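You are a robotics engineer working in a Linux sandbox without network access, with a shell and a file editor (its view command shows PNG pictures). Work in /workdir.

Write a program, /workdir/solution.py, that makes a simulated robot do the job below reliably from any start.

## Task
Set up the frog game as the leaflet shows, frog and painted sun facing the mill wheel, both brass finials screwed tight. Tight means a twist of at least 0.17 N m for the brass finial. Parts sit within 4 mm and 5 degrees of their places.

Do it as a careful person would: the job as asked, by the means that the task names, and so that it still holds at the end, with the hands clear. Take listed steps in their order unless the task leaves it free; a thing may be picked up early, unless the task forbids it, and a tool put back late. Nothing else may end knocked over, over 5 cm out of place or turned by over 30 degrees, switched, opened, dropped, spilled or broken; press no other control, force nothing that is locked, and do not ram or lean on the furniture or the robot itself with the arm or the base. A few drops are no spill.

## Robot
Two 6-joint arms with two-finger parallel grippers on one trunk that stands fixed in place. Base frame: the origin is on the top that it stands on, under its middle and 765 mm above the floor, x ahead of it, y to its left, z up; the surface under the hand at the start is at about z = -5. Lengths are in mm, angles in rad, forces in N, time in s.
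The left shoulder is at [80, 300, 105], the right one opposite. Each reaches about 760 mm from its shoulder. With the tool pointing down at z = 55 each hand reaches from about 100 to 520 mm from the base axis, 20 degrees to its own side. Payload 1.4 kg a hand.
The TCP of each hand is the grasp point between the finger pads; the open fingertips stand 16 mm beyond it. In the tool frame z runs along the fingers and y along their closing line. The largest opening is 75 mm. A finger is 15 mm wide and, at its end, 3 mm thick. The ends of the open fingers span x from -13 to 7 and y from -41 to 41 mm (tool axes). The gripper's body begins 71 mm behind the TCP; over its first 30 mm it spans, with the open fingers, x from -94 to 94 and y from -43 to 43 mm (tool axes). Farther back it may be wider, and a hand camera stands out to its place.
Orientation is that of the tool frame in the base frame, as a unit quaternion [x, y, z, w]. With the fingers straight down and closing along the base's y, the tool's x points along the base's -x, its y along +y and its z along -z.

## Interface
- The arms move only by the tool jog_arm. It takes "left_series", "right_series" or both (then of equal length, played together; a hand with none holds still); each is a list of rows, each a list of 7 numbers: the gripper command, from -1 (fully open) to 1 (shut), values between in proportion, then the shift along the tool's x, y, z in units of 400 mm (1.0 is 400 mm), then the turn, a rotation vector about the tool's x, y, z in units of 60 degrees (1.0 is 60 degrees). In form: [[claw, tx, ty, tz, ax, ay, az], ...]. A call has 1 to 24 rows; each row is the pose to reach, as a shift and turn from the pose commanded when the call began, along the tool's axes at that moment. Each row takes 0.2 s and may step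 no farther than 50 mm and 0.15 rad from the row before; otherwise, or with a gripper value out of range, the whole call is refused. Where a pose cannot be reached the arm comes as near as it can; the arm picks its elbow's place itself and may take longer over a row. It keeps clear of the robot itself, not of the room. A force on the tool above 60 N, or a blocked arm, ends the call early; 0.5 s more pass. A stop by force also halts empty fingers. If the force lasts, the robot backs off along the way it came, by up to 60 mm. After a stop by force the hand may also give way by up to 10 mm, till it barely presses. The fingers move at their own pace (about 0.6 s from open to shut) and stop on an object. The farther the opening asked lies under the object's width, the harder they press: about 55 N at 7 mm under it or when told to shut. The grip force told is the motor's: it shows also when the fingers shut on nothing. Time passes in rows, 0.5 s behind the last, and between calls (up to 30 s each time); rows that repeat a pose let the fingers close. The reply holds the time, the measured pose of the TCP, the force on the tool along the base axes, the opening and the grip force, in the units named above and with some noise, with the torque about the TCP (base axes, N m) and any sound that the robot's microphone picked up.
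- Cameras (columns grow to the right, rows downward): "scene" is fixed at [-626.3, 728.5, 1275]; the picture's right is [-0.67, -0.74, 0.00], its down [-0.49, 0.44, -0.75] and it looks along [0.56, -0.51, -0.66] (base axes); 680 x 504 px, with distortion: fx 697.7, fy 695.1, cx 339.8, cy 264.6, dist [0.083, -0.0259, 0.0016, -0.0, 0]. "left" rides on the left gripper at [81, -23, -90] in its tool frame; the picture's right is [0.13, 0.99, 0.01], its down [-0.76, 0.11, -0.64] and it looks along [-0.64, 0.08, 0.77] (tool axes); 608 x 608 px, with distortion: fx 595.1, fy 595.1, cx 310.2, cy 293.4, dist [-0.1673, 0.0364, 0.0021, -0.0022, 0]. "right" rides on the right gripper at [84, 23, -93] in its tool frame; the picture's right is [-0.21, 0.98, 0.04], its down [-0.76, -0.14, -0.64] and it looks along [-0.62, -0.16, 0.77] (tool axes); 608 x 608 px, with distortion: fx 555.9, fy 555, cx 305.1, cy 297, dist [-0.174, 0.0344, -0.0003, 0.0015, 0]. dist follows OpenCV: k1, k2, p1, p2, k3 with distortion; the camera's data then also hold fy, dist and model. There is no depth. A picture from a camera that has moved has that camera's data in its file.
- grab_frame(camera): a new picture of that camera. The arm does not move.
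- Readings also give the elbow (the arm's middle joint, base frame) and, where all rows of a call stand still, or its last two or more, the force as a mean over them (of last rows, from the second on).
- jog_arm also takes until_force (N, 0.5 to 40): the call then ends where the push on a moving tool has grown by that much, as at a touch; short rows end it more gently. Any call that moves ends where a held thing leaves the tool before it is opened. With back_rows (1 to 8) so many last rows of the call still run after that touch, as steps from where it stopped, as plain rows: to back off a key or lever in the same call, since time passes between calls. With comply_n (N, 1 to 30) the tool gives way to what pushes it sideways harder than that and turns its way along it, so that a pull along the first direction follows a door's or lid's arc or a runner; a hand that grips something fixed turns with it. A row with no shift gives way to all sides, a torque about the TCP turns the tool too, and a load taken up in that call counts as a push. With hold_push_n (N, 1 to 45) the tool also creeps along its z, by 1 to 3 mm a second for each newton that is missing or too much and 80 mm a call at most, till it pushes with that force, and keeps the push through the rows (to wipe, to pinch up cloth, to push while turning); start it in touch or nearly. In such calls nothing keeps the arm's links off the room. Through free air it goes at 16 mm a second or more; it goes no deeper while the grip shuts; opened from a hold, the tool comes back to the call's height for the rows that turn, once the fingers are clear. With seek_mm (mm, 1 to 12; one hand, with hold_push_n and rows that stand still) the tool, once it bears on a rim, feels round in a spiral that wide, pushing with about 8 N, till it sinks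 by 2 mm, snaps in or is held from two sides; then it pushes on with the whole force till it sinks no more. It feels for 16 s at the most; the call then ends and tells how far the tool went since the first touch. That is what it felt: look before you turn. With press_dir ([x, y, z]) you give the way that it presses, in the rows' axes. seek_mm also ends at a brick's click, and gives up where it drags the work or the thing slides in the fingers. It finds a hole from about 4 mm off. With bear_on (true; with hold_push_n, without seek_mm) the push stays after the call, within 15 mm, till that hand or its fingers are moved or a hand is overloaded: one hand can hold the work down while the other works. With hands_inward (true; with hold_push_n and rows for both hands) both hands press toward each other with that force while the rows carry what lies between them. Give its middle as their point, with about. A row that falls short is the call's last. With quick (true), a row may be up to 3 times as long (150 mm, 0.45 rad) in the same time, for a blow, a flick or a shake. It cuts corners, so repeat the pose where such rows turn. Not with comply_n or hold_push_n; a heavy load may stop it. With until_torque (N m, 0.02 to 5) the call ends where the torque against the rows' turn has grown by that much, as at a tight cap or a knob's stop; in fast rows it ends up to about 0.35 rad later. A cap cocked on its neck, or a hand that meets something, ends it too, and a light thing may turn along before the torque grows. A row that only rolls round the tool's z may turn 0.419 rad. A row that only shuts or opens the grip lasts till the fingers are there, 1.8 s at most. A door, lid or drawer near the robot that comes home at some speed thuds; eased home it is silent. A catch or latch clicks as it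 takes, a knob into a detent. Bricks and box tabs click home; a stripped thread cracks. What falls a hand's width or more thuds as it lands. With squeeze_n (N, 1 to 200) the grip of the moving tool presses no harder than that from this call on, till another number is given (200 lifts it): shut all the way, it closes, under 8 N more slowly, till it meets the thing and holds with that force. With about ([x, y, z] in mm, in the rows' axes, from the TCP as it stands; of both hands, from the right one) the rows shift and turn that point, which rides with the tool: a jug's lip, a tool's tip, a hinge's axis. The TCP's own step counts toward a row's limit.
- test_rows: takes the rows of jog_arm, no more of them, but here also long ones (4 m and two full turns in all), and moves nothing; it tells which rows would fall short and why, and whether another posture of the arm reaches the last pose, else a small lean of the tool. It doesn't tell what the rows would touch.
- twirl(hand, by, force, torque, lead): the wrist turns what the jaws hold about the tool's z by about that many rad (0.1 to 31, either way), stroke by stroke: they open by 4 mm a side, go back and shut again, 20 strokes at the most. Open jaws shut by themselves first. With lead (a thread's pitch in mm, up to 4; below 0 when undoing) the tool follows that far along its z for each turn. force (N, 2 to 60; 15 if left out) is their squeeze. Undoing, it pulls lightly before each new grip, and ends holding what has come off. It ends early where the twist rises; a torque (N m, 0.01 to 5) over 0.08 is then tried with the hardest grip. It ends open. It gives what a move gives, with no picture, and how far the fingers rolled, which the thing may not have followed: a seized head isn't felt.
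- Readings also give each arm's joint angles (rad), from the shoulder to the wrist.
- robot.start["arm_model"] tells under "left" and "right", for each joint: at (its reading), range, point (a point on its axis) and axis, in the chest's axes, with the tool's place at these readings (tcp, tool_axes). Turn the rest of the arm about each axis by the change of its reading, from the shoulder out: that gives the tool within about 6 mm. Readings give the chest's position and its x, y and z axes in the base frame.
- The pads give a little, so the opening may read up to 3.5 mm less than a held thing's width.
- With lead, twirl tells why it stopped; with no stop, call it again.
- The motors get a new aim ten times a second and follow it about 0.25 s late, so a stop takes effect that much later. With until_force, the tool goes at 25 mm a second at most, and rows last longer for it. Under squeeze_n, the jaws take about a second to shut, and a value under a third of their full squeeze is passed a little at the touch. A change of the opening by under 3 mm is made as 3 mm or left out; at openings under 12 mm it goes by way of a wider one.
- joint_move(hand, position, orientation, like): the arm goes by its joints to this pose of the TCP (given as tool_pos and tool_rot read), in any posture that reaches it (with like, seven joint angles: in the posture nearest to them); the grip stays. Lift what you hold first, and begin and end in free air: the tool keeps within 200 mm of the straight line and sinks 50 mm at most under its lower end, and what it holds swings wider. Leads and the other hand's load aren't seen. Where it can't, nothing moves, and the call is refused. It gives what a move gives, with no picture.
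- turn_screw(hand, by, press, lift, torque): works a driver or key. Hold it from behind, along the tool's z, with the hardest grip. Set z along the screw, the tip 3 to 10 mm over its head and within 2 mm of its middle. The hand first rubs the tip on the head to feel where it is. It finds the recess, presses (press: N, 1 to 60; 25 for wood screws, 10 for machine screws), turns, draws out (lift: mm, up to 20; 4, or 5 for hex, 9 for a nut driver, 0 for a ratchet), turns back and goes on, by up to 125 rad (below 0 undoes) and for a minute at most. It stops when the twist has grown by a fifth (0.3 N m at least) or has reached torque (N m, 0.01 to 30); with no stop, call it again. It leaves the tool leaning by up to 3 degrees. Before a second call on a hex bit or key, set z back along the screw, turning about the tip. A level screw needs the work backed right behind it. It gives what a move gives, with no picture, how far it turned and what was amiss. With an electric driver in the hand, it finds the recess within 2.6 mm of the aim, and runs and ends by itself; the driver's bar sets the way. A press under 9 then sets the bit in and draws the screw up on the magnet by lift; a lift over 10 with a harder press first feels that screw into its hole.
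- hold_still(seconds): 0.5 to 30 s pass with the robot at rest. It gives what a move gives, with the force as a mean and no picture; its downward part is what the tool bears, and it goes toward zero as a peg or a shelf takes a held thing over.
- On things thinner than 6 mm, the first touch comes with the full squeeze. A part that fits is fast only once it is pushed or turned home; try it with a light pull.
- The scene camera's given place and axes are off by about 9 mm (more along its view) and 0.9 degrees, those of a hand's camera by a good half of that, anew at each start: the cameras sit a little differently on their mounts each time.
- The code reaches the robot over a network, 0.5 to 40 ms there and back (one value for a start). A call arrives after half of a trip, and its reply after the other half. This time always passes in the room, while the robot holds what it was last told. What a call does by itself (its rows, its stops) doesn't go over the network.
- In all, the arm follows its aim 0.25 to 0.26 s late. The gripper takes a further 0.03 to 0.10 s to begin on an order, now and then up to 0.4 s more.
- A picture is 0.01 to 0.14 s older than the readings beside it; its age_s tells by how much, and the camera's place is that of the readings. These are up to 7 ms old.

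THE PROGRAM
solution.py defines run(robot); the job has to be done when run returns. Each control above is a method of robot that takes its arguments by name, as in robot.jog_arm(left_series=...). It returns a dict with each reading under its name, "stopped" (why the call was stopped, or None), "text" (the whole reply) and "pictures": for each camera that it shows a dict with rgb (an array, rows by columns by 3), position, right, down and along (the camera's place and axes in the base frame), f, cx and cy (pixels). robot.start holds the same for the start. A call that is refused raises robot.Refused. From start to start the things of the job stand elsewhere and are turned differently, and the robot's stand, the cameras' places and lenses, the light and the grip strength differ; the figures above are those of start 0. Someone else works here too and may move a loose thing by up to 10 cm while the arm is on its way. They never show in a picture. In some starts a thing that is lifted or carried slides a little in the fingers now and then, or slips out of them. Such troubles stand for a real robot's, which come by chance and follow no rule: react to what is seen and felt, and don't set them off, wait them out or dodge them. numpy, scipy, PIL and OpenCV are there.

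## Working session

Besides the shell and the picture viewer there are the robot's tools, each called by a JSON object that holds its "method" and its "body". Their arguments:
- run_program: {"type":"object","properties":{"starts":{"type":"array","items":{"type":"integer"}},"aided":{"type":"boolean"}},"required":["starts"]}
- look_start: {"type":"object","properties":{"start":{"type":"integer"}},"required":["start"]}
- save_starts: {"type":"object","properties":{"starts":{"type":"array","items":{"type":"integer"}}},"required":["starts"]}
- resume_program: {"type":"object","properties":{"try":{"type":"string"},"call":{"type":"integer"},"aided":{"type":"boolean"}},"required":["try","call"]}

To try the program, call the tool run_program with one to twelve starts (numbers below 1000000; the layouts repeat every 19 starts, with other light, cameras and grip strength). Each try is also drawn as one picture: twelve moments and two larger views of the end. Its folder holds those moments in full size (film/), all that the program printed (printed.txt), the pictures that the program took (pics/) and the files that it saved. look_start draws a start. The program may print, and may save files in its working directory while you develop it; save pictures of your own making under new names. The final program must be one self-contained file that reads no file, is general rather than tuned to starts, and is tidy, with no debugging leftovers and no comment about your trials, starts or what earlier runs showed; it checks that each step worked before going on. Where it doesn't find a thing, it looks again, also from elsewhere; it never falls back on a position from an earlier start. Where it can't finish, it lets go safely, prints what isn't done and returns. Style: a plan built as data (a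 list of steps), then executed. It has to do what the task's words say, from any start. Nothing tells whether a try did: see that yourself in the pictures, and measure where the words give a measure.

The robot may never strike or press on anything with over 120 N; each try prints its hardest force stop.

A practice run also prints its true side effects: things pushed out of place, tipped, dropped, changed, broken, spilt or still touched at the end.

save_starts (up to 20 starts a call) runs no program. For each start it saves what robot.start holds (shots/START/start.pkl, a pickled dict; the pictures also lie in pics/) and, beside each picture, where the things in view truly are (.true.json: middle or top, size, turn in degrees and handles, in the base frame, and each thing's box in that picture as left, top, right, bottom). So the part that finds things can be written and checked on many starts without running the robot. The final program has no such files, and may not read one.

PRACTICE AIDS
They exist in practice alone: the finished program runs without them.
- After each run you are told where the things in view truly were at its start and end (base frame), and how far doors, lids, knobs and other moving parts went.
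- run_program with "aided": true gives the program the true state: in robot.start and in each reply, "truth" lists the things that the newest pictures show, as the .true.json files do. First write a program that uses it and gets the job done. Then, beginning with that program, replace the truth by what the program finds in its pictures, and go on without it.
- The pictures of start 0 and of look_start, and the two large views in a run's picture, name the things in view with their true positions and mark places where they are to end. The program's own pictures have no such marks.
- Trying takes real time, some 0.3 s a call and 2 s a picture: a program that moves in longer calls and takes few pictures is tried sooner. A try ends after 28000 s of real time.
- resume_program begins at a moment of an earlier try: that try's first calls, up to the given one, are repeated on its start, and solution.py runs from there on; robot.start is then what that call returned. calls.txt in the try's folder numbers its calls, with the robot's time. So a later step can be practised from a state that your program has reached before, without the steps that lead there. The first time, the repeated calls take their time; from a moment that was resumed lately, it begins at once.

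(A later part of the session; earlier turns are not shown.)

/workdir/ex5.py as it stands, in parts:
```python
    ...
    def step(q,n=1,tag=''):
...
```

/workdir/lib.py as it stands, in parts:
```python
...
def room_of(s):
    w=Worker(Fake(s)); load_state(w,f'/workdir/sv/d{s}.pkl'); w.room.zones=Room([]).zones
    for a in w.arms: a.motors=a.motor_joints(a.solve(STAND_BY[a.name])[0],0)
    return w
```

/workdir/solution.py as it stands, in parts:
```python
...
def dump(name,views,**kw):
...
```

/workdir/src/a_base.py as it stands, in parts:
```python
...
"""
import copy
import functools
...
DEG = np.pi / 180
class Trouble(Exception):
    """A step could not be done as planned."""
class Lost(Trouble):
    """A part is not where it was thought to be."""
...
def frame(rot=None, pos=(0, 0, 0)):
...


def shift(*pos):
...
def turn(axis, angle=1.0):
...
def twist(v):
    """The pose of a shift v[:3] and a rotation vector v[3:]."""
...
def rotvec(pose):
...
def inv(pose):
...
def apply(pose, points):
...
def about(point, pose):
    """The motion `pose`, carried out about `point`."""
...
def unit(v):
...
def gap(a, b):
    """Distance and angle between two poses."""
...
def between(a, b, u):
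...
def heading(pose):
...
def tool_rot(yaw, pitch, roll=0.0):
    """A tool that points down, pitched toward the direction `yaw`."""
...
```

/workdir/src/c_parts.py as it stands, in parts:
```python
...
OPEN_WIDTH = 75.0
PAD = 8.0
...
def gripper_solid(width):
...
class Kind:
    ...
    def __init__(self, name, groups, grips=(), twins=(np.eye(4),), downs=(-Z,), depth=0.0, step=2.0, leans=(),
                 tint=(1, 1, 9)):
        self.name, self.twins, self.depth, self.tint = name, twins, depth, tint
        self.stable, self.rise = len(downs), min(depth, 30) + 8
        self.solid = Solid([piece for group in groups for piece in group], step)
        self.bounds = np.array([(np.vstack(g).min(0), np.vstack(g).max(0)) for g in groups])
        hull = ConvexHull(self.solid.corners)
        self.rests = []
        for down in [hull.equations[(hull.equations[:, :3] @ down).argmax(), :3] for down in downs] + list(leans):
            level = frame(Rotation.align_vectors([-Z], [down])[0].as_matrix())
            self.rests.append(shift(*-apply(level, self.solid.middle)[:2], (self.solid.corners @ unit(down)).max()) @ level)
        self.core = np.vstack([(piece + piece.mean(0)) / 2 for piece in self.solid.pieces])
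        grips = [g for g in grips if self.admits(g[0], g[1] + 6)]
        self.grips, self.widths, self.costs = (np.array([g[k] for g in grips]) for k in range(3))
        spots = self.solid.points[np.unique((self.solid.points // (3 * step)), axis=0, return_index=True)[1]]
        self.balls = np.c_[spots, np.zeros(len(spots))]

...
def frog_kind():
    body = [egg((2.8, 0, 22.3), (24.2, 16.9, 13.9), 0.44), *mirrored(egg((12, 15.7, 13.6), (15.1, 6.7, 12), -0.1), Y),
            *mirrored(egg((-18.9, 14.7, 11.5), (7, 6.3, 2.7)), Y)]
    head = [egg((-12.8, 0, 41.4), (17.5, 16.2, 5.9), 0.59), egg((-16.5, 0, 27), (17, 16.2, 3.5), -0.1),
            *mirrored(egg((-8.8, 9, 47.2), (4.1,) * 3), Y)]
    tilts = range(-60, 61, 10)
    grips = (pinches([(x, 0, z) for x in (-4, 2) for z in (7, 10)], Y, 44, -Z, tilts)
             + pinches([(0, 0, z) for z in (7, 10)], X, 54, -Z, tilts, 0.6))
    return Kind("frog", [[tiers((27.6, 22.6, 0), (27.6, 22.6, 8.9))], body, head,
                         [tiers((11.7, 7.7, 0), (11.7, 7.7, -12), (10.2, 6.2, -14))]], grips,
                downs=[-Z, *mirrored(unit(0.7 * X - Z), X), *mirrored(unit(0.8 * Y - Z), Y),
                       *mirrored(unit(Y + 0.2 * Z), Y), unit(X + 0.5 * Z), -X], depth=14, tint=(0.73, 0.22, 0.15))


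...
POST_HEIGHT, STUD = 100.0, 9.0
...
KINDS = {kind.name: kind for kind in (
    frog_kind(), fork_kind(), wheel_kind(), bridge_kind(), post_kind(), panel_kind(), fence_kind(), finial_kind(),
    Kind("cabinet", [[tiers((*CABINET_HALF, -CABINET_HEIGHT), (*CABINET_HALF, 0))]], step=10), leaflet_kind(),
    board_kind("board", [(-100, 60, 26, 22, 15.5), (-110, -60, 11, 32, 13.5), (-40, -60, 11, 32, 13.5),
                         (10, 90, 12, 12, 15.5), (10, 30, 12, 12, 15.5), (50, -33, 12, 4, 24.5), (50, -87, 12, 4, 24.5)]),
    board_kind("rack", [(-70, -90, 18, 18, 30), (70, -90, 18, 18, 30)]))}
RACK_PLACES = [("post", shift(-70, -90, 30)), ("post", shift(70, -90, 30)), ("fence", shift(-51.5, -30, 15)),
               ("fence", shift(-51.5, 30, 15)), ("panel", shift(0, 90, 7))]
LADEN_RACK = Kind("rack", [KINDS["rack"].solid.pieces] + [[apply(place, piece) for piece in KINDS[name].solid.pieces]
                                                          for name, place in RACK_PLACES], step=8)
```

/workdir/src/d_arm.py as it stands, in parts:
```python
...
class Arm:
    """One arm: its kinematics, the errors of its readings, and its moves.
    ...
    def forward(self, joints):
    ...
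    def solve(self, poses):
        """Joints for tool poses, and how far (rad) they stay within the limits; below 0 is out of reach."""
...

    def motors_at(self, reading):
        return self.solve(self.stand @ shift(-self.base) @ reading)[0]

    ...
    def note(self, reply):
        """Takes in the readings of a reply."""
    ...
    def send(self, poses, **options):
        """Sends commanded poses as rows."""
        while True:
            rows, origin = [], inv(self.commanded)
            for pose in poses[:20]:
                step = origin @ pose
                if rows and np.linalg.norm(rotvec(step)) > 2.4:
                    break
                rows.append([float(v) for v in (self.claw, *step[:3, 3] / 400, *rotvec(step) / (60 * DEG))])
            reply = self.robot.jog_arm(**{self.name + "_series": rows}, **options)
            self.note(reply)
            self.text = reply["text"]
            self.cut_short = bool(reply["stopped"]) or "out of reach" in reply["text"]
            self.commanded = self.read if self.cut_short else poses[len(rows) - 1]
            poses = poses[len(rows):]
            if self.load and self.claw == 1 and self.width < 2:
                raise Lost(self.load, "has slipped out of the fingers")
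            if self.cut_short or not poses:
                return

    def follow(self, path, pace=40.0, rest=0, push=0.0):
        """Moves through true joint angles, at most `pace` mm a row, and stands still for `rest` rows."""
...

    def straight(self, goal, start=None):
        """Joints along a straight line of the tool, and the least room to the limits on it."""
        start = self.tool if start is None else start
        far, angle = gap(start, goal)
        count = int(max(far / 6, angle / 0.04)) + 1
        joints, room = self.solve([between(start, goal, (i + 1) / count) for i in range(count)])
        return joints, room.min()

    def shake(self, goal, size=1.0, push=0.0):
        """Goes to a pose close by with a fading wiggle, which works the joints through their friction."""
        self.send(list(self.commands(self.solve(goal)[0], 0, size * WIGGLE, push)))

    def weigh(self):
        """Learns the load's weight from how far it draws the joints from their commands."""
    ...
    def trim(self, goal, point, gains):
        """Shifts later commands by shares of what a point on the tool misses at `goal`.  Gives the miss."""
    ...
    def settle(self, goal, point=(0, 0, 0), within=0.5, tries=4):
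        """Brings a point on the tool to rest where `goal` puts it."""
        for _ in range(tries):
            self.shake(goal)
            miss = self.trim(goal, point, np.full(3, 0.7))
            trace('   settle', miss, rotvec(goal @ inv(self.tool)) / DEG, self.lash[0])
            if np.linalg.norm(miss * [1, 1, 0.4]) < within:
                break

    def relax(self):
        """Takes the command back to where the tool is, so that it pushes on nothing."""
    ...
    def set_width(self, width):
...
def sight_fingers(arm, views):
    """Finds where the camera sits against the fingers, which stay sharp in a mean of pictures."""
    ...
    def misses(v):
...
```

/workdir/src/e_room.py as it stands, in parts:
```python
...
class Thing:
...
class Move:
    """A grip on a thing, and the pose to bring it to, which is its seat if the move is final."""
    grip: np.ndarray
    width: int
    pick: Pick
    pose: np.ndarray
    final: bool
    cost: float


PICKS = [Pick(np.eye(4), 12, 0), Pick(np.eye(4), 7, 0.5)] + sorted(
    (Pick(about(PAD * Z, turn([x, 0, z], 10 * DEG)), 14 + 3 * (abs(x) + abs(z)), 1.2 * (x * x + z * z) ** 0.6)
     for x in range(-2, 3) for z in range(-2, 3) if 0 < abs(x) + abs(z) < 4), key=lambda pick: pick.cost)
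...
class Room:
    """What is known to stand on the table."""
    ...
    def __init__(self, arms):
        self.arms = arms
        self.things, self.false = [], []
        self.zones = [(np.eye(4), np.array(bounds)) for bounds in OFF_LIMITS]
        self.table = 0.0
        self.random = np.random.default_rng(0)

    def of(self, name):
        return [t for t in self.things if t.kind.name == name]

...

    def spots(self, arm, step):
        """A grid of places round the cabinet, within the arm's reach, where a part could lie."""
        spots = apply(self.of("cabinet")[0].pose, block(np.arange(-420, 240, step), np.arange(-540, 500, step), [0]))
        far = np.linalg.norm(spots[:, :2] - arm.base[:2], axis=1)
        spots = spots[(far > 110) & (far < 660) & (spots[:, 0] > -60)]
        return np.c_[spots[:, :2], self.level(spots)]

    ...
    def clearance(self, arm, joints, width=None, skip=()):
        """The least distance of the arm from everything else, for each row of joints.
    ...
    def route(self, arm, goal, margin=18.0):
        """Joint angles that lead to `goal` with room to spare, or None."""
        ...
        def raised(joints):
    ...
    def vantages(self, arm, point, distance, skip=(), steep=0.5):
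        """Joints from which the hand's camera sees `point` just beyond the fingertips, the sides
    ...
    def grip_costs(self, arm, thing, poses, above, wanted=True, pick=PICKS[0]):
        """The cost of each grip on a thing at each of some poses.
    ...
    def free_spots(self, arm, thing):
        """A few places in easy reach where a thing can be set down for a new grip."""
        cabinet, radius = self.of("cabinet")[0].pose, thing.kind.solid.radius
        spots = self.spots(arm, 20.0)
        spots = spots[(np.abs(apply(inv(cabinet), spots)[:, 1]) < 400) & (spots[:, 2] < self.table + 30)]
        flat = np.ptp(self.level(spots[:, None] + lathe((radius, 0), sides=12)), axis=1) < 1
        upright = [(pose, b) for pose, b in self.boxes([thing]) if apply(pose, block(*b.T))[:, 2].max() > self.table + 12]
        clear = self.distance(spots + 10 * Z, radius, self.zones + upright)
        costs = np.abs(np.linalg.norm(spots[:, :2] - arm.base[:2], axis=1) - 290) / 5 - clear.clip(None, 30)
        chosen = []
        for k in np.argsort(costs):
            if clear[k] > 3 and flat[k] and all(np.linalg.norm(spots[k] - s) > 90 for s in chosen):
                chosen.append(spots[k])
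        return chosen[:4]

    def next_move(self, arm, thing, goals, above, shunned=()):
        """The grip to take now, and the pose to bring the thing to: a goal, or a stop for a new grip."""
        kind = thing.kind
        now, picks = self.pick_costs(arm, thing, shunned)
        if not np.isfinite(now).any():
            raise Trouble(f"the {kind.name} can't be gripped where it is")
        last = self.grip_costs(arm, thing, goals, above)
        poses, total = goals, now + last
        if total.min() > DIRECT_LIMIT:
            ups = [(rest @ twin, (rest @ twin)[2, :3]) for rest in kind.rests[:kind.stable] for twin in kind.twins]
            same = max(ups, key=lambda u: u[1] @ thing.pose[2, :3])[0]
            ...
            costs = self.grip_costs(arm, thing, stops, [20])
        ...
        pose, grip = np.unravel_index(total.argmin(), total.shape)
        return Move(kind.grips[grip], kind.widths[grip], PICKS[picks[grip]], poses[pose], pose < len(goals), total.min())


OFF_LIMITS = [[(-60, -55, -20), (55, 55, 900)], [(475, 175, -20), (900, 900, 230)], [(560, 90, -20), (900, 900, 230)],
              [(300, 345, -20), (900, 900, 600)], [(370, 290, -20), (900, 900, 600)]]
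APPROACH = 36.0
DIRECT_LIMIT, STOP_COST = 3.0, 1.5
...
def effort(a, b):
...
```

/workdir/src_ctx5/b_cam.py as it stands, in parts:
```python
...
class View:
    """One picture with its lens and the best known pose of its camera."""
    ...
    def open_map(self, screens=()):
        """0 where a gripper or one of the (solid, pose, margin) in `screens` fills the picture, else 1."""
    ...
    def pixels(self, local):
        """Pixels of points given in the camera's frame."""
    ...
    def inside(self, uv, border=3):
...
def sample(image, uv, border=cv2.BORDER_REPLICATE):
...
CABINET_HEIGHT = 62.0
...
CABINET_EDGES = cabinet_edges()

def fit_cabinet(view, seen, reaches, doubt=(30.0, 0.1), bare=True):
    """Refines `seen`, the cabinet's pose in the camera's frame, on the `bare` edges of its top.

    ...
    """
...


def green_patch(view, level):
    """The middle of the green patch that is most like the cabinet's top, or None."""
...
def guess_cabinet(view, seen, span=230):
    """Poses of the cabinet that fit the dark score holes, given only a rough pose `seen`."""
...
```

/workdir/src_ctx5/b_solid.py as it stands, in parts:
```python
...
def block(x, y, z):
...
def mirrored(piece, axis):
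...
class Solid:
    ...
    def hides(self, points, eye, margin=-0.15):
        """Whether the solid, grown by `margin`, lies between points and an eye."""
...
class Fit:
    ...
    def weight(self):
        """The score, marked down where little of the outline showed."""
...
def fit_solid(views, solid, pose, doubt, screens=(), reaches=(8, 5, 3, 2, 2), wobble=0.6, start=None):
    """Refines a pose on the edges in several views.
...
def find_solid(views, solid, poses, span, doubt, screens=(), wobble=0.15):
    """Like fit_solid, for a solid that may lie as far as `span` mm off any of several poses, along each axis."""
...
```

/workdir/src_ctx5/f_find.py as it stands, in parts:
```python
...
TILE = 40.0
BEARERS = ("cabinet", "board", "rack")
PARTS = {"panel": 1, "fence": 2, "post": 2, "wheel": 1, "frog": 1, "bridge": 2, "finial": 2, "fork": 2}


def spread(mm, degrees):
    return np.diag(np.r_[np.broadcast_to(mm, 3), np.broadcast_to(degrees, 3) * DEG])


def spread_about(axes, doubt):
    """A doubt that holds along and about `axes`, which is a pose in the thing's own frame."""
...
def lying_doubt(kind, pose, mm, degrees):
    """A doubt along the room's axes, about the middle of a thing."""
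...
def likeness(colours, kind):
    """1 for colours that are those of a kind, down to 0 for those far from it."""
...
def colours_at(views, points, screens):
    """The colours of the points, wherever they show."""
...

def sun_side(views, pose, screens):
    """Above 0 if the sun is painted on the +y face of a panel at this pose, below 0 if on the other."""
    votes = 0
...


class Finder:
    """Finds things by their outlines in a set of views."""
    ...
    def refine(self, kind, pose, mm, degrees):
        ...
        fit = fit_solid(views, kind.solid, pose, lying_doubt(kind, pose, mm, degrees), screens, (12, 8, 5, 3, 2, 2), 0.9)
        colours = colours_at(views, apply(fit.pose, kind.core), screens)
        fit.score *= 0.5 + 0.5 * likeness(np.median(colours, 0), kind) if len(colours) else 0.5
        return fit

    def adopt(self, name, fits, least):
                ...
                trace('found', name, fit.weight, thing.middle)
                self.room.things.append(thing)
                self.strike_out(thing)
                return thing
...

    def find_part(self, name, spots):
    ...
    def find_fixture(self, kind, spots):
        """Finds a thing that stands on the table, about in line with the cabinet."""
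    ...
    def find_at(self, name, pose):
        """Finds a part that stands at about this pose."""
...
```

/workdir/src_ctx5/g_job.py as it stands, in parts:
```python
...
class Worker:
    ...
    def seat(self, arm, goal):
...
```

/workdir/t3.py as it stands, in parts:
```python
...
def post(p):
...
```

View /workdir/v/a.png

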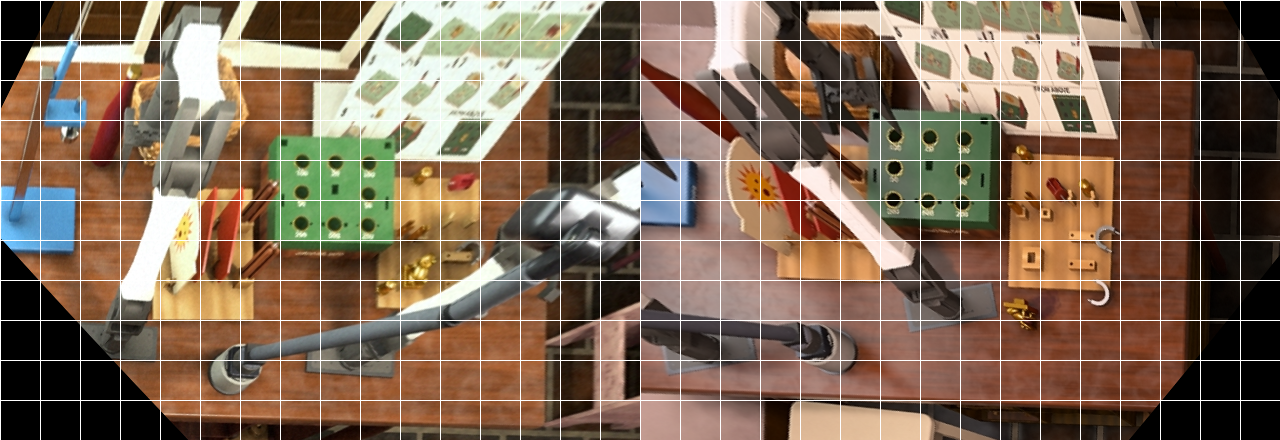

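```bash
cd /workdir; for t in 021 025; do echo == $t; grep -v "register\|settle" runs/${t}_start0/log.txt | cut -c1-210 | tail -22; done; grep -h "register right" runs/01[567]_start0/log.txt runs/026_start0/log.txt | head -8
```

```text
== 021
examine panel 0.86 1288.81 (11.21 0.04) [2.65 -1.38 1.24 -1.70 0.80 0.27]
pick (10.00 0 -25) 0.10
[7.59]
take 0.93 [1.26 -1.98 -0.18]
at [-1.29 0.50 1.79]
shut 5.50 54.80 469.90
shut 5.50 55.20 470.60
lifted 5.50 55.30
firm 5.50 55.40
  load panel 0.86 215.45 [0.68 -0.01 -1.66] [0.74 1.25 0.15]
STATE s2.pkl time 474.30
lam 24.00
  load panel 0.98 221.14 [0.25 0.06 -0.73] [-0.85 -0.00 -0.24]
  locate 3 0.89 1143.89 [-0.43 -0.21 0.61] [-0.58 0.29 -0.25] [0.78 -0.13 -0.38 0.12 0.18 -0.05] [-0.33 0.13 0.94] [-0.30 0.93 0.20] [-0.98 0.18 0.13]
post 0.85 1052.97 [110.1 124.8 -0.03] [-0.02 -0.03 0.63]
post 0.81 907.61 [109.9 -124.9 -0.03] [-0.03 -0.02 -0.49]
  locate 2 0.93 741.99 [0.07 -0.07 0.13] [-0.04 -0.03 -0.09] [0.05 -0.01 0.00 -0.01]
hover [0.16 0.24 -0.00] [0.32 0.24 -0.05]
STATE s3.pkl time 508.50
== 025
examine finial 0.59 427.91 (5.19 0.02) [0.09 3.02 -0.36 0.40 -2.43 -1.12]
[-20.4 -30.8 -41.6 -42.2 -42.2 -42.2 -42.2 -42.2 -42.2 -42.2 -40.3 -35.6 -29.9 -23.4 -16.1 -8.03 0.72 0.26 -6.82 -11.8 -10.0 -8.97 -12.3 -10.8 -4.17 -3.91 0.57 1.49 -7.91 -13.0 -13.0 -8.28 -1.12 -4.24 -6.71 -1.
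take finial 25 0.55 150.26 [0.36 -0.61 -0.78]
  shut 24.60 [0.57 -0.18 0.03] [0.04 0.06 0.22]
  lifted 24.60 [0.00 0.00 0.00 0.00 0.00 0.00] [-0.40 -0.10 -2.60] [-0.01 -0.02 0.03]
range -46.00 46.00
Traceback (most recent call last):
  File "solution.py", line 1581, in run
    try: main(robot)
         ~~~~^^^^^^^
  File "solution.py", line 1597, in main
  File "solution.py", line 1248, in travel_to
    raise Trouble(f"a place is out of the {arm.name} arm's reach")
<run_path>.Trouble: a place is out of the right arm's reach

  register right 17 17 [1.40 0.41 0.99]
  register right 17 17 [1.67 0.54 1.21]
  register right 17 17 [1.08 0.62 0.69]
  register right 17 17 [1.12 0.67 0.69]
  register right 17 17 [1.32 0.60 0.89]
  register right 15 15 [1.39 0.63 0.90]
  register right 16 16 [1.65 0.57 1.16]
  register right 16 16 [1.35 0.58 0.90]
```

```bash
cd /workdir; for t in 022 023 024; do echo == $t; grep -v "register\|settle\|^ *File\|^ *~\|^    " runs/${t}_start0/log.txt | cut -c1-190 | head -18; done; grep -h "locate\|hover\|down\|lower" runs/017_start0/log.txt | head -12 | cut -c1-200
```

```text
== 022
103 [-0.66 0.93 100.4]
99 [-0.58 -0.13 96.0]
95 [-0.77 0.17 94.5]
92 [-0.10 0.48 93.9]
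down 24.00 95 | 0.91 [0.89 0.57 94.4] [-23.9 0.02 -0.14] w 5.50 54.60 tcp [-4.87 0.52 120.3] [-2.50 0.60 -1.40] [] None
shaken 24.00 95 | 0.90 [0.84 -0.32 94.3] [-23.8 0.01 -0.04] w 5.50 55.40 tcp [-4.80 0.27 121.3] [6.70 -0.50 5.30] [] None
eased 24.00 95 | 0.91 [0.80 -0.36 94.3] [-23.8 0.01 -0.07] w 5.80 8.30 tcp [-4.77 0.30 121.1] [0.20 0.80 0.20] [] None
lean6 16.00 93 | 0.89 [0.14 -2.97 93.8] [-19.7 0.04 -0.02] w 6.10 6.00 tcp [-4.45 0.45 121.1] [-2.90 0.70 -3.30] [] None
lean16 8.00 90 | 0.87 [0.68 -2.84 92.7] [-13.8 -0.04 0.08] w 8.10 8.00 tcp [-4.17 1.10 120.7] [-6.30 -0.50 -2.40] [] None
lean23 2.00 84 | 0.92 [1.22 -2.53 90.0] [-8.00 -0.12 0.08] w 10.70 8.30 tcp [-3.75 1.55 120.3] [0.10 -0.50 3.50] [] None
lean23 0.00 70 | 0.76 [1.43 -1.20 76.6] [-5.63 0.40 0.43] w 12.50 6.80 tcp [-3.39 -2.96 120.9] [-3.00 0.10 -0.10] [] None
lean18 0.00 40 | 0.87 [-0.34 -0.81 33.5] [-0.16 0.86 0.09] w 11.30 2.30 tcp [-4.88 2.89 122.9] [-13.1 0.80 -7.90] [] None
lean14 0.00 10 | 0.71 [1.26 -0.64 0.06] [-0.26 -0.18 0.06] w 0.00 24.00 tcp [-4.66 -0.85 148.7] [3.10 -0.20 1.00] [] stopped in row 5 (right hand): the held thing left the tool; the commande
lean12 0.00 -3 | 0.72 [1.43 1.81 0.16] [-0.92 -0.24 -0.20] w 0.00 23.90 tcp [-4.20 -7.59 126.9] [-0.50 0.90 0.00] [] None
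Traceback (most recent call last):
<run_path>.Trouble: a place is out of the right arm's reach

== 023
examine finial 0.58 494.36 (4.99 0.00) [-0.77 0.54 -0.69 0.35 0.38 -0.14]
[-30.4] ([-0.39 -1.26 2.78 0.84 -0.00 -0.00] 0.27)
travel cut short right time_s: 463.9
left_tool_pos: [201.1, 295.0, 277.4]
left_tool_rot: [0.074, 0.917, -0.025, 0.391]
left_wrist_force: [-1.1, 1.1, 0.8]
left_ft_torque: [0.01, 0.0, 0.0]
left_width: 75.1
left_gripper_force: 0.0
left_joint angles: [-0.131, -0.796, 0.0, 1.772, 1.381, 1.375, -0.209]
left_elbow: [-107.1, 278.0, 290.2]
right_tool_pos: [256.6, -398.0, 123.6]
right_tool_rot: [0.021, 0.882, -0.199, 0.426]
right_wrist_force: [0.8, 0.9, 1.5]
right_ft_torque: [-0.03, -0.03, -0.02]
right_width: 37.1
right_gripper_force: 0.1
right_joint angles: [-0.293, -1.007, 0.0, 2.635, 0.541, 1.71, -0.319]
== 024
examine finial 0.61 450.99 (5.71 0.04) [1.01 2.67 0.16 -0.08 -1.18 -0.82]
[-7.13] ([-0.30 0.20 2.05 0.11 -0.00 -0.00] 1.00)
take finial 25 0.60 166.96 [-0.16 0.71 -0.84]
  shut 0.00 [14.8 2.10 -5.11] [-0.54 3.37 0.25]
  lifted 0.00 [0.00 0.00 0.00 0.00 0.00 0.00] [-0.10 -0.30 -0.70] [0.01 -0.07 0.00]
Traceback (most recent call last):
<run_path>.Lost: the finial is not in the fingers

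  locate 2 0.88 1088.98 [-2.34 3.19 -3.65] [-0.26 0.36 3.07] [0.01 0.04 0.02 -0.05] [-0.71 0.60 0.35] [-0.95 -0.20 0.23]
  locate 1 0.84 559.75 [0.08 -0.45 0.98] [0.02 0.02 -0.21] [-0.08 0.02]
  hover [-0.60 -1.25 32.4] [0.64 0.08 -0.27]
  locate 1 0.81 558.31 [0.08 0.29 0.93] [-0.05 0.01 -0.17] [-0.04 0.05]
  hover [-0.11 0.07 35.3] [0.34 0.04 0.00]
  down 3 [0.18 0.09 2.56] [0.47 0.13 -0.02] [1.20 1.80 -0.60]
  down 1 [-0.11 -0.50 -1.36] [0.35 0.18 0.09] [4.20 2.60 1.80]
  down -2 [-0.32 0.14 -2.86] [0.34 0.11 0.09] [5.70 3.70 2.20]
  down -6 [-0.16 -0.57 -7.27] [0.35 0.18 0.12] [2.10 1.40 1.10]
  lower 0 [-0.50 -0.40 13.1] [0.37 0.27 -0.02] [3.30 2.00 1.40] [-0.02 0.08 -0.02]
  lower 0 [-0.38 -0.09 5.29] [0.36 0.17 0.03] [2.90 2.00 0.50] [-0.03 0.05 -0.01]
  lower 0 [-0.04 -0.39 -0.02] [0.36 0.18 0.01] [3.90 2.70 3.20] [-0.01 0.17 0.01]
```

```bash
cd /workdir; python3 - <<'E'
p='src/d_arm.py'; s=open(p).read()
s=s.replace("""            if self.load and self.claw == 1 and self.width < 2:
""","""            if self.load and self.claw == 1 and (self.width < 2 or "left the tool" in str(reply["stopped"])):
""")
s=s.replace('''    def motors_at(self, reading):''','''    def least_turn(self, tool, point, axis):
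        """The least angle by which a tool pose must be turned about an axis through a point to come within reach."""
        angles = np.arange(56) * DEG
        return angles[self.solve([about(point, turn(axis, a)) @ tool for a in angles])[1].clip(None, 0.05).argmax()]

    def motors_at(self, reading):''')
s=s.replace("            trace('   settle', miss, rotvec(goal @ inv(self.tool)) / DEG, self.lash[0])\n","")
s=s.replace("""            self.text = reply["text"]\n""","")
open(p,'w').write(s)
p='src/c_parts.py'; s=open(p).read()
s=s.replace("len(downs), min(depth, 30) + 8","len(downs), min(depth, 28) + 10")
s=s.replace("*mirrored(unit(Y + 0.2 * Z), Y), unit(X + 0.5 * Z), -X]","*mirrored(unit(Y + 0.2 * Z), Y), *mirrored(unit(0.54 * Y + 0.23 * Z - X), Y), unit(X + 1.1 * Z), -X]")
s=s.replace("-X], depth=14, tint","-X],\n                depth=14, tint")
open(p,'w').write(s)
p='src/e_room.py'; s=open(p).read()
s=s.replace("""        self.zones = [(np.eye(4), np.array(bounds)) for bounds in OFF_LIMITS]
""","""        self.keep_out(np.eye(4), UNSEEN_TABLE)
""")
s=s.replace("""    def of(self, name):""",'''    def keep_out(self, pose, boxes):
        """Sets the zones that the arms stay out of, beside those that are always off limits."""
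        self.zones = [(np.eye(4), np.array(b)) for b in OFF_LIMITS] + [(pose, np.array(b)) for b in boxes]

    def of(self, name):''')
s=s.replace("""[(370, 290, -20), (900, 900, 600)]]
""","""[(370, 290, -20), (900, 900, 600)], [(30, -410, -20), (130, -190, 8)]]
UNSEEN_TABLE = [[(-100, -900, -20), (900, -400, 90)], [(200, -400, -20), (900, 230, 90)],
                [(170, -200, -20), (900, 220, 155)], [(510, -900, -20), (900, 900, 290)]]
UNSEEN_ROUND_CABINET = [[(-600, -650, -60), (400, 650, 23)], [(-280, 110, -60), (120, 430, 98)],
                        [(130, -480, -60), (400, 60, 233)]]
BEHIND_CABINET = [[(150, 150, -60), (400, 450, 15)]]
""")
s=s.replace('''    """A grip on a thing, and the pose to bring it to, which is its seat if the move is final."""''','''    """A grip on a thing, and the pose to bring it to: the goal of this number, or a stop if there is none."""''')
s=s.replace("    final: bool\n","    goal: int\n")
s=s.replace("""        return Move(kind.grips[grip], kind.widths[grip], PICKS[picks[grip]], poses[pose], pose < len(goals), total.min())""","""        return Move(kind.grips[grip], kind.widths[grip], PICKS[picks[grip]], poses[pose],
                    pose if pose < len(goals) else None, total.min())""")
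s=s.replace("last = self.grip_costs(arm, thing, goals, above)\n","last = self.grip_costs(arm, thing, goals, above) + 4 * np.abs(goals[:, 2, 1:2])\n")
s=s.replace("if total.min() > DIRECT_LIMIT:","if total.min() > DIRECT_LIMIT and kind.solid.radius < 60:")
open(p,'w').write(s)

p='src/f_find.py'; s=open(p).read()
s+='''
    def find_rack(self):
        """Finds the rack with the posts, the fences and the panel in it."""
        rack = self.find_fixture(LADEN_RACK, self.open_ground())
        for name, place in RACK_PLACES if rack else ():
            self.find_at(name, rack.pose @ place)

    def open_ground(self):
        """The spots where a board would lie clear of the known ones."""
        spots = self.room.spots(TILE)
        for thing in self.room.things:
            if thing.kind.name in BEARERS:
                spots = spots[(np.abs(apply(inv(thing.pose), spots)[:, :2]) > thing.kind.bounds[0, 1, :2] + [130, 95]).any(1)]
        return spots

    def find_all(self):
        """Finds what is not yet known.  Gives whether nothing is missing."""
        room = self.room
        if not room.of("board"):
            self.find_fixture(KINDS["board"], self.open_ground())
        if not room.of("rack"):
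            self.find_rack()
        if not room.of("leaflet"):
            self.find_fixture(KINDS["leaflet"], apply(room.of("cabinet")[0].pose, BEHIND_BOARD))
        for name, count in PARTS.items():
            while len(room.of(name)) < count and self.find_part(name, room.spots(TILE)):
                pass
        return all(len(room.of(name)) == PARTS.get(name, 1) for name in KINDS)
'''
s=s.replace('''

def spread(mm''','''
BEHIND_BOARD = block((170, 210, 250), (-240, -200, -160), [0])


def spread(mm''',1).replace('"fork": 2}\n\nBEHIND','"fork": 2}\nBEHIND')
s=s.replace("""                self.room.things.append(thing)
""","""                if name == "panel" and sun_side(self.views, thing.pose, self.room.screens(thing.middle)) < 0:
                    thing.pose = thing.pose @ turn(Z, np.pi)
                self.room.things.append(thing)
""")
open(p,'w').write(s)
p='src/e_room.py'; s=open(p).read()
s=s.replace("def spots(self, arm, step):","def spots(self, step):").replace("within the arm's reach, where","within the right arm's reach, where").replace("np.linalg.norm(spots[:, :2] - arm.base[:2], axis=1)\n        spots = spots[(far","np.linalg.norm(spots[:, :2] - self.arms[0].base[:2], axis=1)\n        spots = spots[(far").replace("self.spots(arm, 20.0)","self.spots(20.0)")
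open(p,'w').write(s)
E
rm src/g_job.py; cat > src/g_scout.py <<'E'


# ---------------------------------------------------------------- moving and looking

STAND_BY = {"left": shift(150, 470, 260) @ tool_rot(1.1, 0.7), "right": shift(200, -290, 260) @ tool_rot(0.1, 0.7)}


class Scout:
    """Moves the arms about the room, and finds out with their cameras where things are."""

    def __init__(self, robot):
        self.robot = robot
        self.right, self.left = self.arms = Arm(robot, "right"), Arm(robot, "left")
        self.room = Room(self.arms)
        self.cabinet = None

    # ------------------------------------------------------------ moving

    def travel(self, arm, joints):
        arm.droop = np.zeros(6)
        for _ in range(3):
            path = self.room.route(arm, joints) or self.room.route(arm, joints, 7.0)
            if path is None:
                break
            arm.follow(path, 30.0 if arm.load else 45.0, 3)
            if not arm.cut_short:
                return
        raise Trouble(f"the {arm.name} arm finds no way")

    def travel_to(self, arm, tool):
        joints, room = arm.solve(tool)
        if room < -0.01:
            raise Trouble(f"a place is out of the {arm.name} arm's reach")
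        self.travel(arm, joints)

    def visit(self, arm, options, costs):
        """Goes to the cheapest of several rows of joints that the arm finds a way to."""
        for k in np.argsort(costs)[:6]:
            try:
                self.travel(arm, options[k])
                return k
            except Trouble:
                continue
        raise Trouble(f"the {arm.name} arm finds no place to look from")

    def stand_by(self, arm):
        if gap(arm.tool, STAND_BY[arm.name])[0] > 20:
            self.travel_to(arm, STAND_BY[arm.name])

    def draw_in(self, arm):
        """Brings the hand in toward its own shoulder, level, since something may hang over it; then raises it."""
        out = (arm.tool[:3, 3] - arm.base) * [1, 1, 0]
        arm.glide([shift(190 * unit(out) - out + 8 * Z) @ arm.tool], 25.0)
        self.stand_by(arm)

    # ------------------------------------------------------------ pictures

    def picture(self, arm):
        view = arm.picture()
        view.screens += [(gripper_solid(round(other.width)), other.tool, 3.0) for other in self.arms if other is not arm]
        keep_view(view)
        return view

    def look(self, arm, point, distance, before=(), skip=(), steep=0.5):
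        """Takes a picture of a point, from a side unlike those of the views `before`."""
        options, costs = [], []
        for farther in (1, 1.35, 1.8):
            joints, sides, hidden = self.room.vantages(arm, point, distance * farther, skip, steep)
            cost = 0.3 * effort(joints, arm.joints) + 5 * hidden + 1.2 * farther
            for view in before:
                cost += 3 * np.exp(-(np.linalg.norm(sides - unit(view.pose[:3, 3] - point), axis=1) / 0.7) ** 2)
            options.append(joints)
            costs.append(cost)
        self.visit(arm, np.vstack(options), np.concatenate(costs))
        return self.picture(arm)

    def survey(self, centre, radius, distance=340):
        """Takes pictures till each spot in reach round a centre has shown from three sides."""
        arm, room = self.right, self.room
        spots = room.spots(TILE)
        spots = room.random.permutation(spots[np.linalg.norm(spots[:, :2] - centre[:2], axis=1) < radius]) + 15 * Z
        arm.grip(OPEN_WIDTH)
        options = np.vstack([room.vantages(arm, spot, distance, steep=0.6)[0][::3] for spot in spots[:45]])
        eyes, lens = arm.forward(options) @ arm.mount, self.picture(arm)
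        sides = eyes[:, None, :3, 3] - spots
        uv = lens.pixels(-sides @ eyes[:, :3, :3])
        shown = lens.inside(uv, 40) & (sample(lens.open_map(), uv) > 0.95)
        shown &= (np.linalg.norm(sides, axis=2) < 1.4 * distance) & (unit(sides)[..., 2] > 0.5)
        sides, fresh, wanted, views = unit(sides), np.ones(shown.shape), np.full(len(spots), 3.0), []
        while len(views) < 30:
            gains = (shown * fresh) @ wanted.clip(0) ** 1.5
            if gains.max() < min(6, len(spots) / 20):
                break
            k = self.visit(arm, options, 0.12 * effort(options, arm.joints) - np.log(gains + 1e-3))
            views.append(self.picture(arm))
            wanted -= shown[k] * fresh[k]
            fresh = np.where(shown[k], np.minimum(fresh, np.linalg.norm(sides - sides[k], axis=2) / 0.5), fresh)
        trace('survey', len(views), len(options), np.histogram(wanted, [-99, 0.5, 1.5, 2.5, 4])[0])
        return views

    # ------------------------------------------------------------ the cabinet

    def register(self, view, rough=False):
        """Finds the cabinet in a view.  Gives whether it was found."""
        cabinet, eye = self.cabinet.pose, view.pose[:3, 3]
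        seen = inv(view.pose) @ cabinet

        def bare(placed):
            points, shown = apply(placed, CABINET_EDGES[0]), np.ones(len(CABINET_EDGES[0]), bool)
            things = [(t.kind.solid, t.pose if t.seat is None else placed @ t.seat, 0) for t in self.room.things[1:]]
            for solid, pose, _ in view.screens + things:
                shown[shown] = ~solid.hides(apply(inv(pose), points[shown]), apply(inv(pose), eye), 1.5)
            return shown

        if rough:
            fits = [fit_cabinet(view, s, (10, 6, 4, 3, 2, 2), (30.0, 0.1), bare(view.pose @ s))
                    for s in guess_cabinet(view, seen) + [seen]]
        else:
            fits = [fit_cabinet(view, seen, reaches, (2.5, 0.5 * DEG), bare(cabinet))
                    for reaches in ((14, 9, 5, 3, 2, 2), (5, 3, 2))]
        seen, agree, shown = max(fits, key=lambda f: f[1])
        trace('    register', view.arm.name, rough, int(agree), shown, (inv(cabinet) @ view.pose @ seen)[:3, 3])
        if agree > (120 if rough else 50) and agree > (0.35 if rough else 0.5) * shown:
            view.on_cabinet = inv(seen)
        return view.on_cabinet is not None

    def find_cabinet(self):
        """Looks over the table, first where the scene camera shows green, till the cabinet's top shows."""
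        arm, level = self.right, CABINET_HEIGHT - 5
        hint = green_patch(View(self.robot.start["pictures"]["scene"]), level)
        ahead = [np.array([arm.base[0] + 360, arm.base[1] + aside, level]) for aside in (0, 150, -150, 300)]
        views = []
        for point in ahead if hint is None else [hint, hint] + ahead:
            views.append(self.look(arm, point, 380, views[-1:]))
            middle = green_patch(views[-1], level)
            self.cabinet = Thing(KINDS["cabinet"], shift(point if middle is None else middle))
            if self.register(views[-1], rough=True):
                seen = views[-1].pose @ inv(views[-1].on_cabinet)
                self.cabinet.pose = shift(*seen[:2, 3], level) @ turn(Z, heading(seen))
                self.room.things = [self.cabinet]
                return views[-1]
        raise Trouble("the cabinet is not to be seen")

    def views_of_cabinet(self, arm, count):
        """Pictures of the cabinet from postures as unlike each other as can be."""
        middle, views = self.cabinet.pose[:3, 3], []
        options = np.vstack([self.room.vantages(arm, middle + [dx, dy, 0], far, [self.cabinet], 0.42)[0]
                             for dx, dy, far in ((0, 0, 230), (-30, 0, 330), (0, 40 * arm.side, 420))])
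        for _ in range(count):
            apart = cdist(options, [v.joints for v in views]).min(1) if views else 0
            self.visit(arm, options, 0.35 * effort(options, arm.joints) - apart)
            views.append(self.picture(arm))
            self.register(views[-1], rough=True)
        sight_fingers(arm, views)
        self.stand_by(arm)
        return [v for v in views if v.on_cabinet is not None]

    def calibrate(self):
        """Finds the cabinet, and learns the arms' errors from many views of it."""
        room = self.room
        for arm in self.arms:
            self.draw_in(arm)
        for _ in range(3):
            room.keep_out(np.eye(4), UNSEEN_TABLE)
            views = [self.find_cabinet()]
            room.keep_out(shift(self.cabinet.pose[:3, 3]), UNSEEN_ROUND_CABINET)
            views += self.views_of_cabinet(self.left, 9) + self.views_of_cabinet(self.right, 14)
            self.cabinet.pose, misses = calibrate(self.arms, views, self.cabinet.pose)
            room.table = self.cabinet.pose[2, 3] - CABINET_HEIGHT
            trace('calibrated', len(views), np.median(misses), misses.max())
            if max(misses[0], misses[-1], 2 * np.median(misses)) < 3 and len(views) > 14:
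                return
        raise Trouble("the views of the cabinet don't agree")

    def watch(self, point, before=()):
        """Sets the left hand to look at a point of the cabinet.  Gives its view, and whether the cabinet has moved."""
        tried = list(before)
        for distance in (260, 260, 330, 400):
            view = self.look(self.left, apply(self.cabinet.pose, point), distance, tried, [self.cabinet], 0.3)
            if self.register(view) or self.register(view, rough=True):
                seen = view.pose @ inv(view.on_cabinet)
                far, angle = gap(seen, self.cabinet.pose)
                if far < 7 and angle < 2 * DEG:
                    return view, False
                trace('CABINET MOVED', far, angle / DEG)
                self.cabinet.pose = shift(*seen[:2, 3], self.cabinet.pose[2, 3]) @ turn(Z, heading(seen))
                for thing in self.room.things:
                    if thing.seat is not None:
                        thing.pose = self.cabinet.pose @ thing.seat
                return view, True
            tried.append(view)
            point = np.multiply(point, 0.6)
        raise Trouble("the cabinet is not to be seen")

    def anchor(self, view, mark=None):
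        """Places a view's camera by the cabinet, or else by a thing on it.  Gives whether either showed."""
        if view.on_cabinet is not None or self.register(view):
            moved = self.cabinet.pose @ view.on_cabinet @ inv(view.pose)
        elif mark:
            fit = fit_solid([view], mark.kind.solid, mark.pose, lying_doubt(mark.kind, mark.pose, 2.5, 0.2),
                            self.room.screens(mark.middle, [mark]), (16, 11, 7, 4, 3, 2, 2), 0.05)
            trace('    mark', view.arm.name, fit.score, fit.shown, fit.pose[:3, 3] - mark.pose[:3, 3])
            if fit.weight < 0.45:
                return False
            moved = mark.pose @ inv(fit.pose)
        else:
            return False
        view.pose = moved @ view.pose
        view.screens[0] = (view.screens[0][0], moved @ view.screens[0][1], 1.0)
        return True

    # ------------------------------------------------------------ the parts

    def take_stock(self):
        """Finds all the things on the table, looking again from nearer if one is missing."""
        views = []
        for distance in (340, 270):
            views += self.survey(self.right.base, np.inf, distance)
            if Finder(self.room, views).find_all():
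                break
        unseen = [box for box, name in zip(UNSEEN_ROUND_CABINET[1:], ("rack", "leaflet")) if not self.room.of(name)]
        self.room.keep_out(self.cabinet.pose, BEHIND_CABINET + unseen)

    def seek(self, name, near):
        """Looks for a part in ever wider circles round a point."""
        self.stand_by(self.left)
        views, spots = [], self.room.spots(TILE)
        for radius, distance in ((150, 280), (330, 320), (np.inf, 300)):
            views += self.survey(near, radius, distance)
            thing = Finder(self.room, views).find_part(name, spots[np.linalg.norm((spots - near)[:, :2], axis=1) < radius])
            if thing:
                return thing
        raise Trouble(f"a {name} is not to be found")

    def examine(self, thing):
        """Finds a part's exact pose in close views from several sides."""
        kind, views = thing.kind, []
        self.stand_by(self.left)
        for _ in range(3):
            views.append(self.look(self.right, thing.middle, 150 + 1.2 * kind.solid.radius, views, [thing]))
            self.right.set_width(OPEN_WIDTH)
        screens = self.room.screens(thing.middle, [thing])
        if self.room.level(thing.middle) > self.room.table + 30:
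            for view in views:
                self.anchor(view)
        poses = [about(thing.middle, turn(Z, k * 4 / kind.solid.radius)) @ thing.pose for k in range(-2, 3)]
        fits = [find_solid(views, kind.solid, poses, 8, lying_doubt(kind, thing.pose, 3, 4), screens, 0.7),
                fit_solid(views, kind.solid, thing.pose, lying_doubt(kind, thing.pose, 3, 4), screens, (12, 8, 5, 3, 2, 2), 0.7)]
        fit = judged(max(fits, key=lambda f: f.weight), kind, views, screens)
        trace(' examine', kind.name, fit.weight, fit.shown, gap(fit.pose, thing.pose), np.abs(fit.slips).max())
        keep_fit(views, kind.name, fit)
        if fit.weight < 0.4:
            raise Lost(thing, "is not where it was")
        thing.pose = fit.pose
E
python3 - <<'E'
p='/workdir/src/f_find.py'; s=open(p).read()
s=s.replace("""        colours = colours_at(views, apply(fit.pose, kind.core), screens)
        fit.score *= 0.5 + 0.5 * likeness(np.median(colours, 0), kind) if len(colours) else 0.5
        return fit
""","""        return judged(fit, kind, views, screens)
""")
s=s.replace('''def sun_side(''','''def judged(fit, kind, views, screens):
    """A fit with its score marked down where the colour is not that of the kind."""
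    colours = colours_at(views, apply(fit.pose, kind.core), screens)
    fit.score *= 0.5 + 0.5 * likeness(np.median(colours, 0), kind) if len(colours) else 0.5
    return fit


def sun_side(''',1)
open(p,'w').write(s)
p='/workdir/src/d_arm.py'; s=open(p).read()
a=s.index("    def straight("); b=s.index("    def shake(")
s=s[:a]+'''    def glide(self, tools, pace=12.0, rest=0, push=0.0):
        """Moves the tool in straight lines through poses."""
        dense = []
        for a, b in zip([self.tool, *tools], tools):
            far, angle = gap(a, b)
            count = int(max(far / 6, angle / 0.04)) + 1
            dense += [between(a, b, (i + 1) / count) for i in range(count)]
        joints, room = self.solve(dense)
        if room.min() < -0.1:
            raise Trouble(f"a place is out of the {self.name} arm's reach")
        self.follow(joints, pace, rest, push)

'''+s[b:]
open(p,'w').write(s)
p='/workdir/src/b_cam.py'; s=open(p).read()
s=s.replace("def fit_cabinet(view, seen, reaches, doubt=(30.0, 0.1), bare=True):","def fit_cabinet(view, seen, reaches, doubt, bare):")
open(p,'w').write(s)
E
cat > src/h_fit.py <<'E'


# ---------------------------------------------------------------- handling the parts

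KNOB, KNOB_WIDTH = 21.0, 25
FENCE_CORNER, FENCE_TAB = 132.3 * X, -12.0 * Z


def misfit(thing, goal):
    """How far a thing sticks out of the shape that it would have at a goal."""
    solid = thing.kind.solid
    return solid.distance(apply(inv(goal) @ thing.pose, solid.corners)).max()


def leaning(angle, height):
    """The panel over its seat, with its top leaning toward the sun's side."""
    return shift(0, 0, height) @ turn(X, -angle)


def rearing(angle, height, back=2.0):
    """A fence over its seat, with its tall end raised."""
    return shift(-back, 0, height) @ about(FENCE_CORNER, turn(Y, -angle))


class Fitter(Scout):
    """Takes parts with the right hand and fits them while the left hand watches.

    Seats, and the poses that a held part is steered through, are in the cabinet's frame.
    """

    # ------------------------------------------------------------ taking and leaving

    def take(self, thing, move):
        arm, kind = self.right, thing.kind
        grip = move.grip @ move.pick.skew
        arm.set_width(move.width + move.pick.spare)
        self.travel_to(arm, thing.pose @ grip @ shift(0, 0, -APPROACH))
        arm.settle(thing.pose @ grip @ shift(0, 0, -APPROACH), PAD * Z, 1.0, 2)
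        view = self.picture(arm)
        fit = fit_solid([view], kind.solid, thing.pose, spread_about(grip, spread(1.0, 0.6)),
                        self.room.screens(thing.middle, [thing]), (12, 8, 5, 3, 2, 2), 0.1)
        trace(' take', kind.name, move.width, fit.score, fit.shown, (inv(thing.pose @ grip) @ fit.pose @ grip)[:3, 3])
        keep_fit([view], kind.name, fit)
        if fit.score < 0.3 and fit.shown > 30:
            raise Trouble(f"the {kind.name} has moved")
        thing.pose = fit.pose
        arm.glide([thing.pose @ grip], 9.0, 2)
        off = apply(inv(thing.pose @ grip) @ arm.tool, PAD * Z) - PAD * Z
        if np.linalg.norm(off) < 5:
            arm.grip(0, squeeze_n=200)
        trace('  shut', arm.width, off)
        if not -4 < arm.width - move.width < 2.5:
            self.let_go(move.width + move.pick.spare)
            raise Trouble(f"the fingers missed the {kind.name}")
        arm.load, arm.held = thing, shift(-off[0], 0, -off[2]) @ inv(move.grip)
        self.lift()

    def lift(self):
        """Raises the held part straight up, rocking it and pulling harder where it sticks."""
        arm, kind = self.right, self.right.load.kind
        start, part = arm.tool, arm.tool @ arm.held
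        for pull, rock in ((0, 0), (1.5, 0), (1.5, 8), (1.5, -8), (4, 0), (4, 8), (8, 0)):
            if rock:
                heel = apply(part, kind.bounds[0, int(rock > 0), 0] * X)
                arm.glide([shift(0, 0, 6) @ about(heel, turn(part[:3, 1], rock * DEG)) @ start], 4.0, 2, pull * Z)
            arm.glide([shift(0, 0, kind.rise) @ start], 8.0, 2, pull * Z)
            trace('  lift', pull, rock, arm.tool[:3, 3] - start[:3, 3])
            if arm.tool[2, 3] - start[2, 3] > kind.rise - 7:
                arm.burden = pull
                arm.weigh()
                trace('  weight', arm.burden, arm.width)
                return
        raise Trouble(f"the {kind.name} is stuck")

    def let_go(self, width):
        """Opens the fingers and draws them back."""
        arm = self.right
        arm.load = None
        arm.relax()
        arm.grip(width, squeeze_n=200)
        back = arm.tool @ shift(0, 0, -APPROACH)
        axis = unit(np.cross(back[:3, 3] - arm.base, Z))
        arm.glide([about(back[:3, 3], turn(axis, arm.least_turn(back, back[:3, 3], axis))) @ back])

    def set_down(self, pose):
        arm = self.right
        tool = pose @ inv(arm.held)
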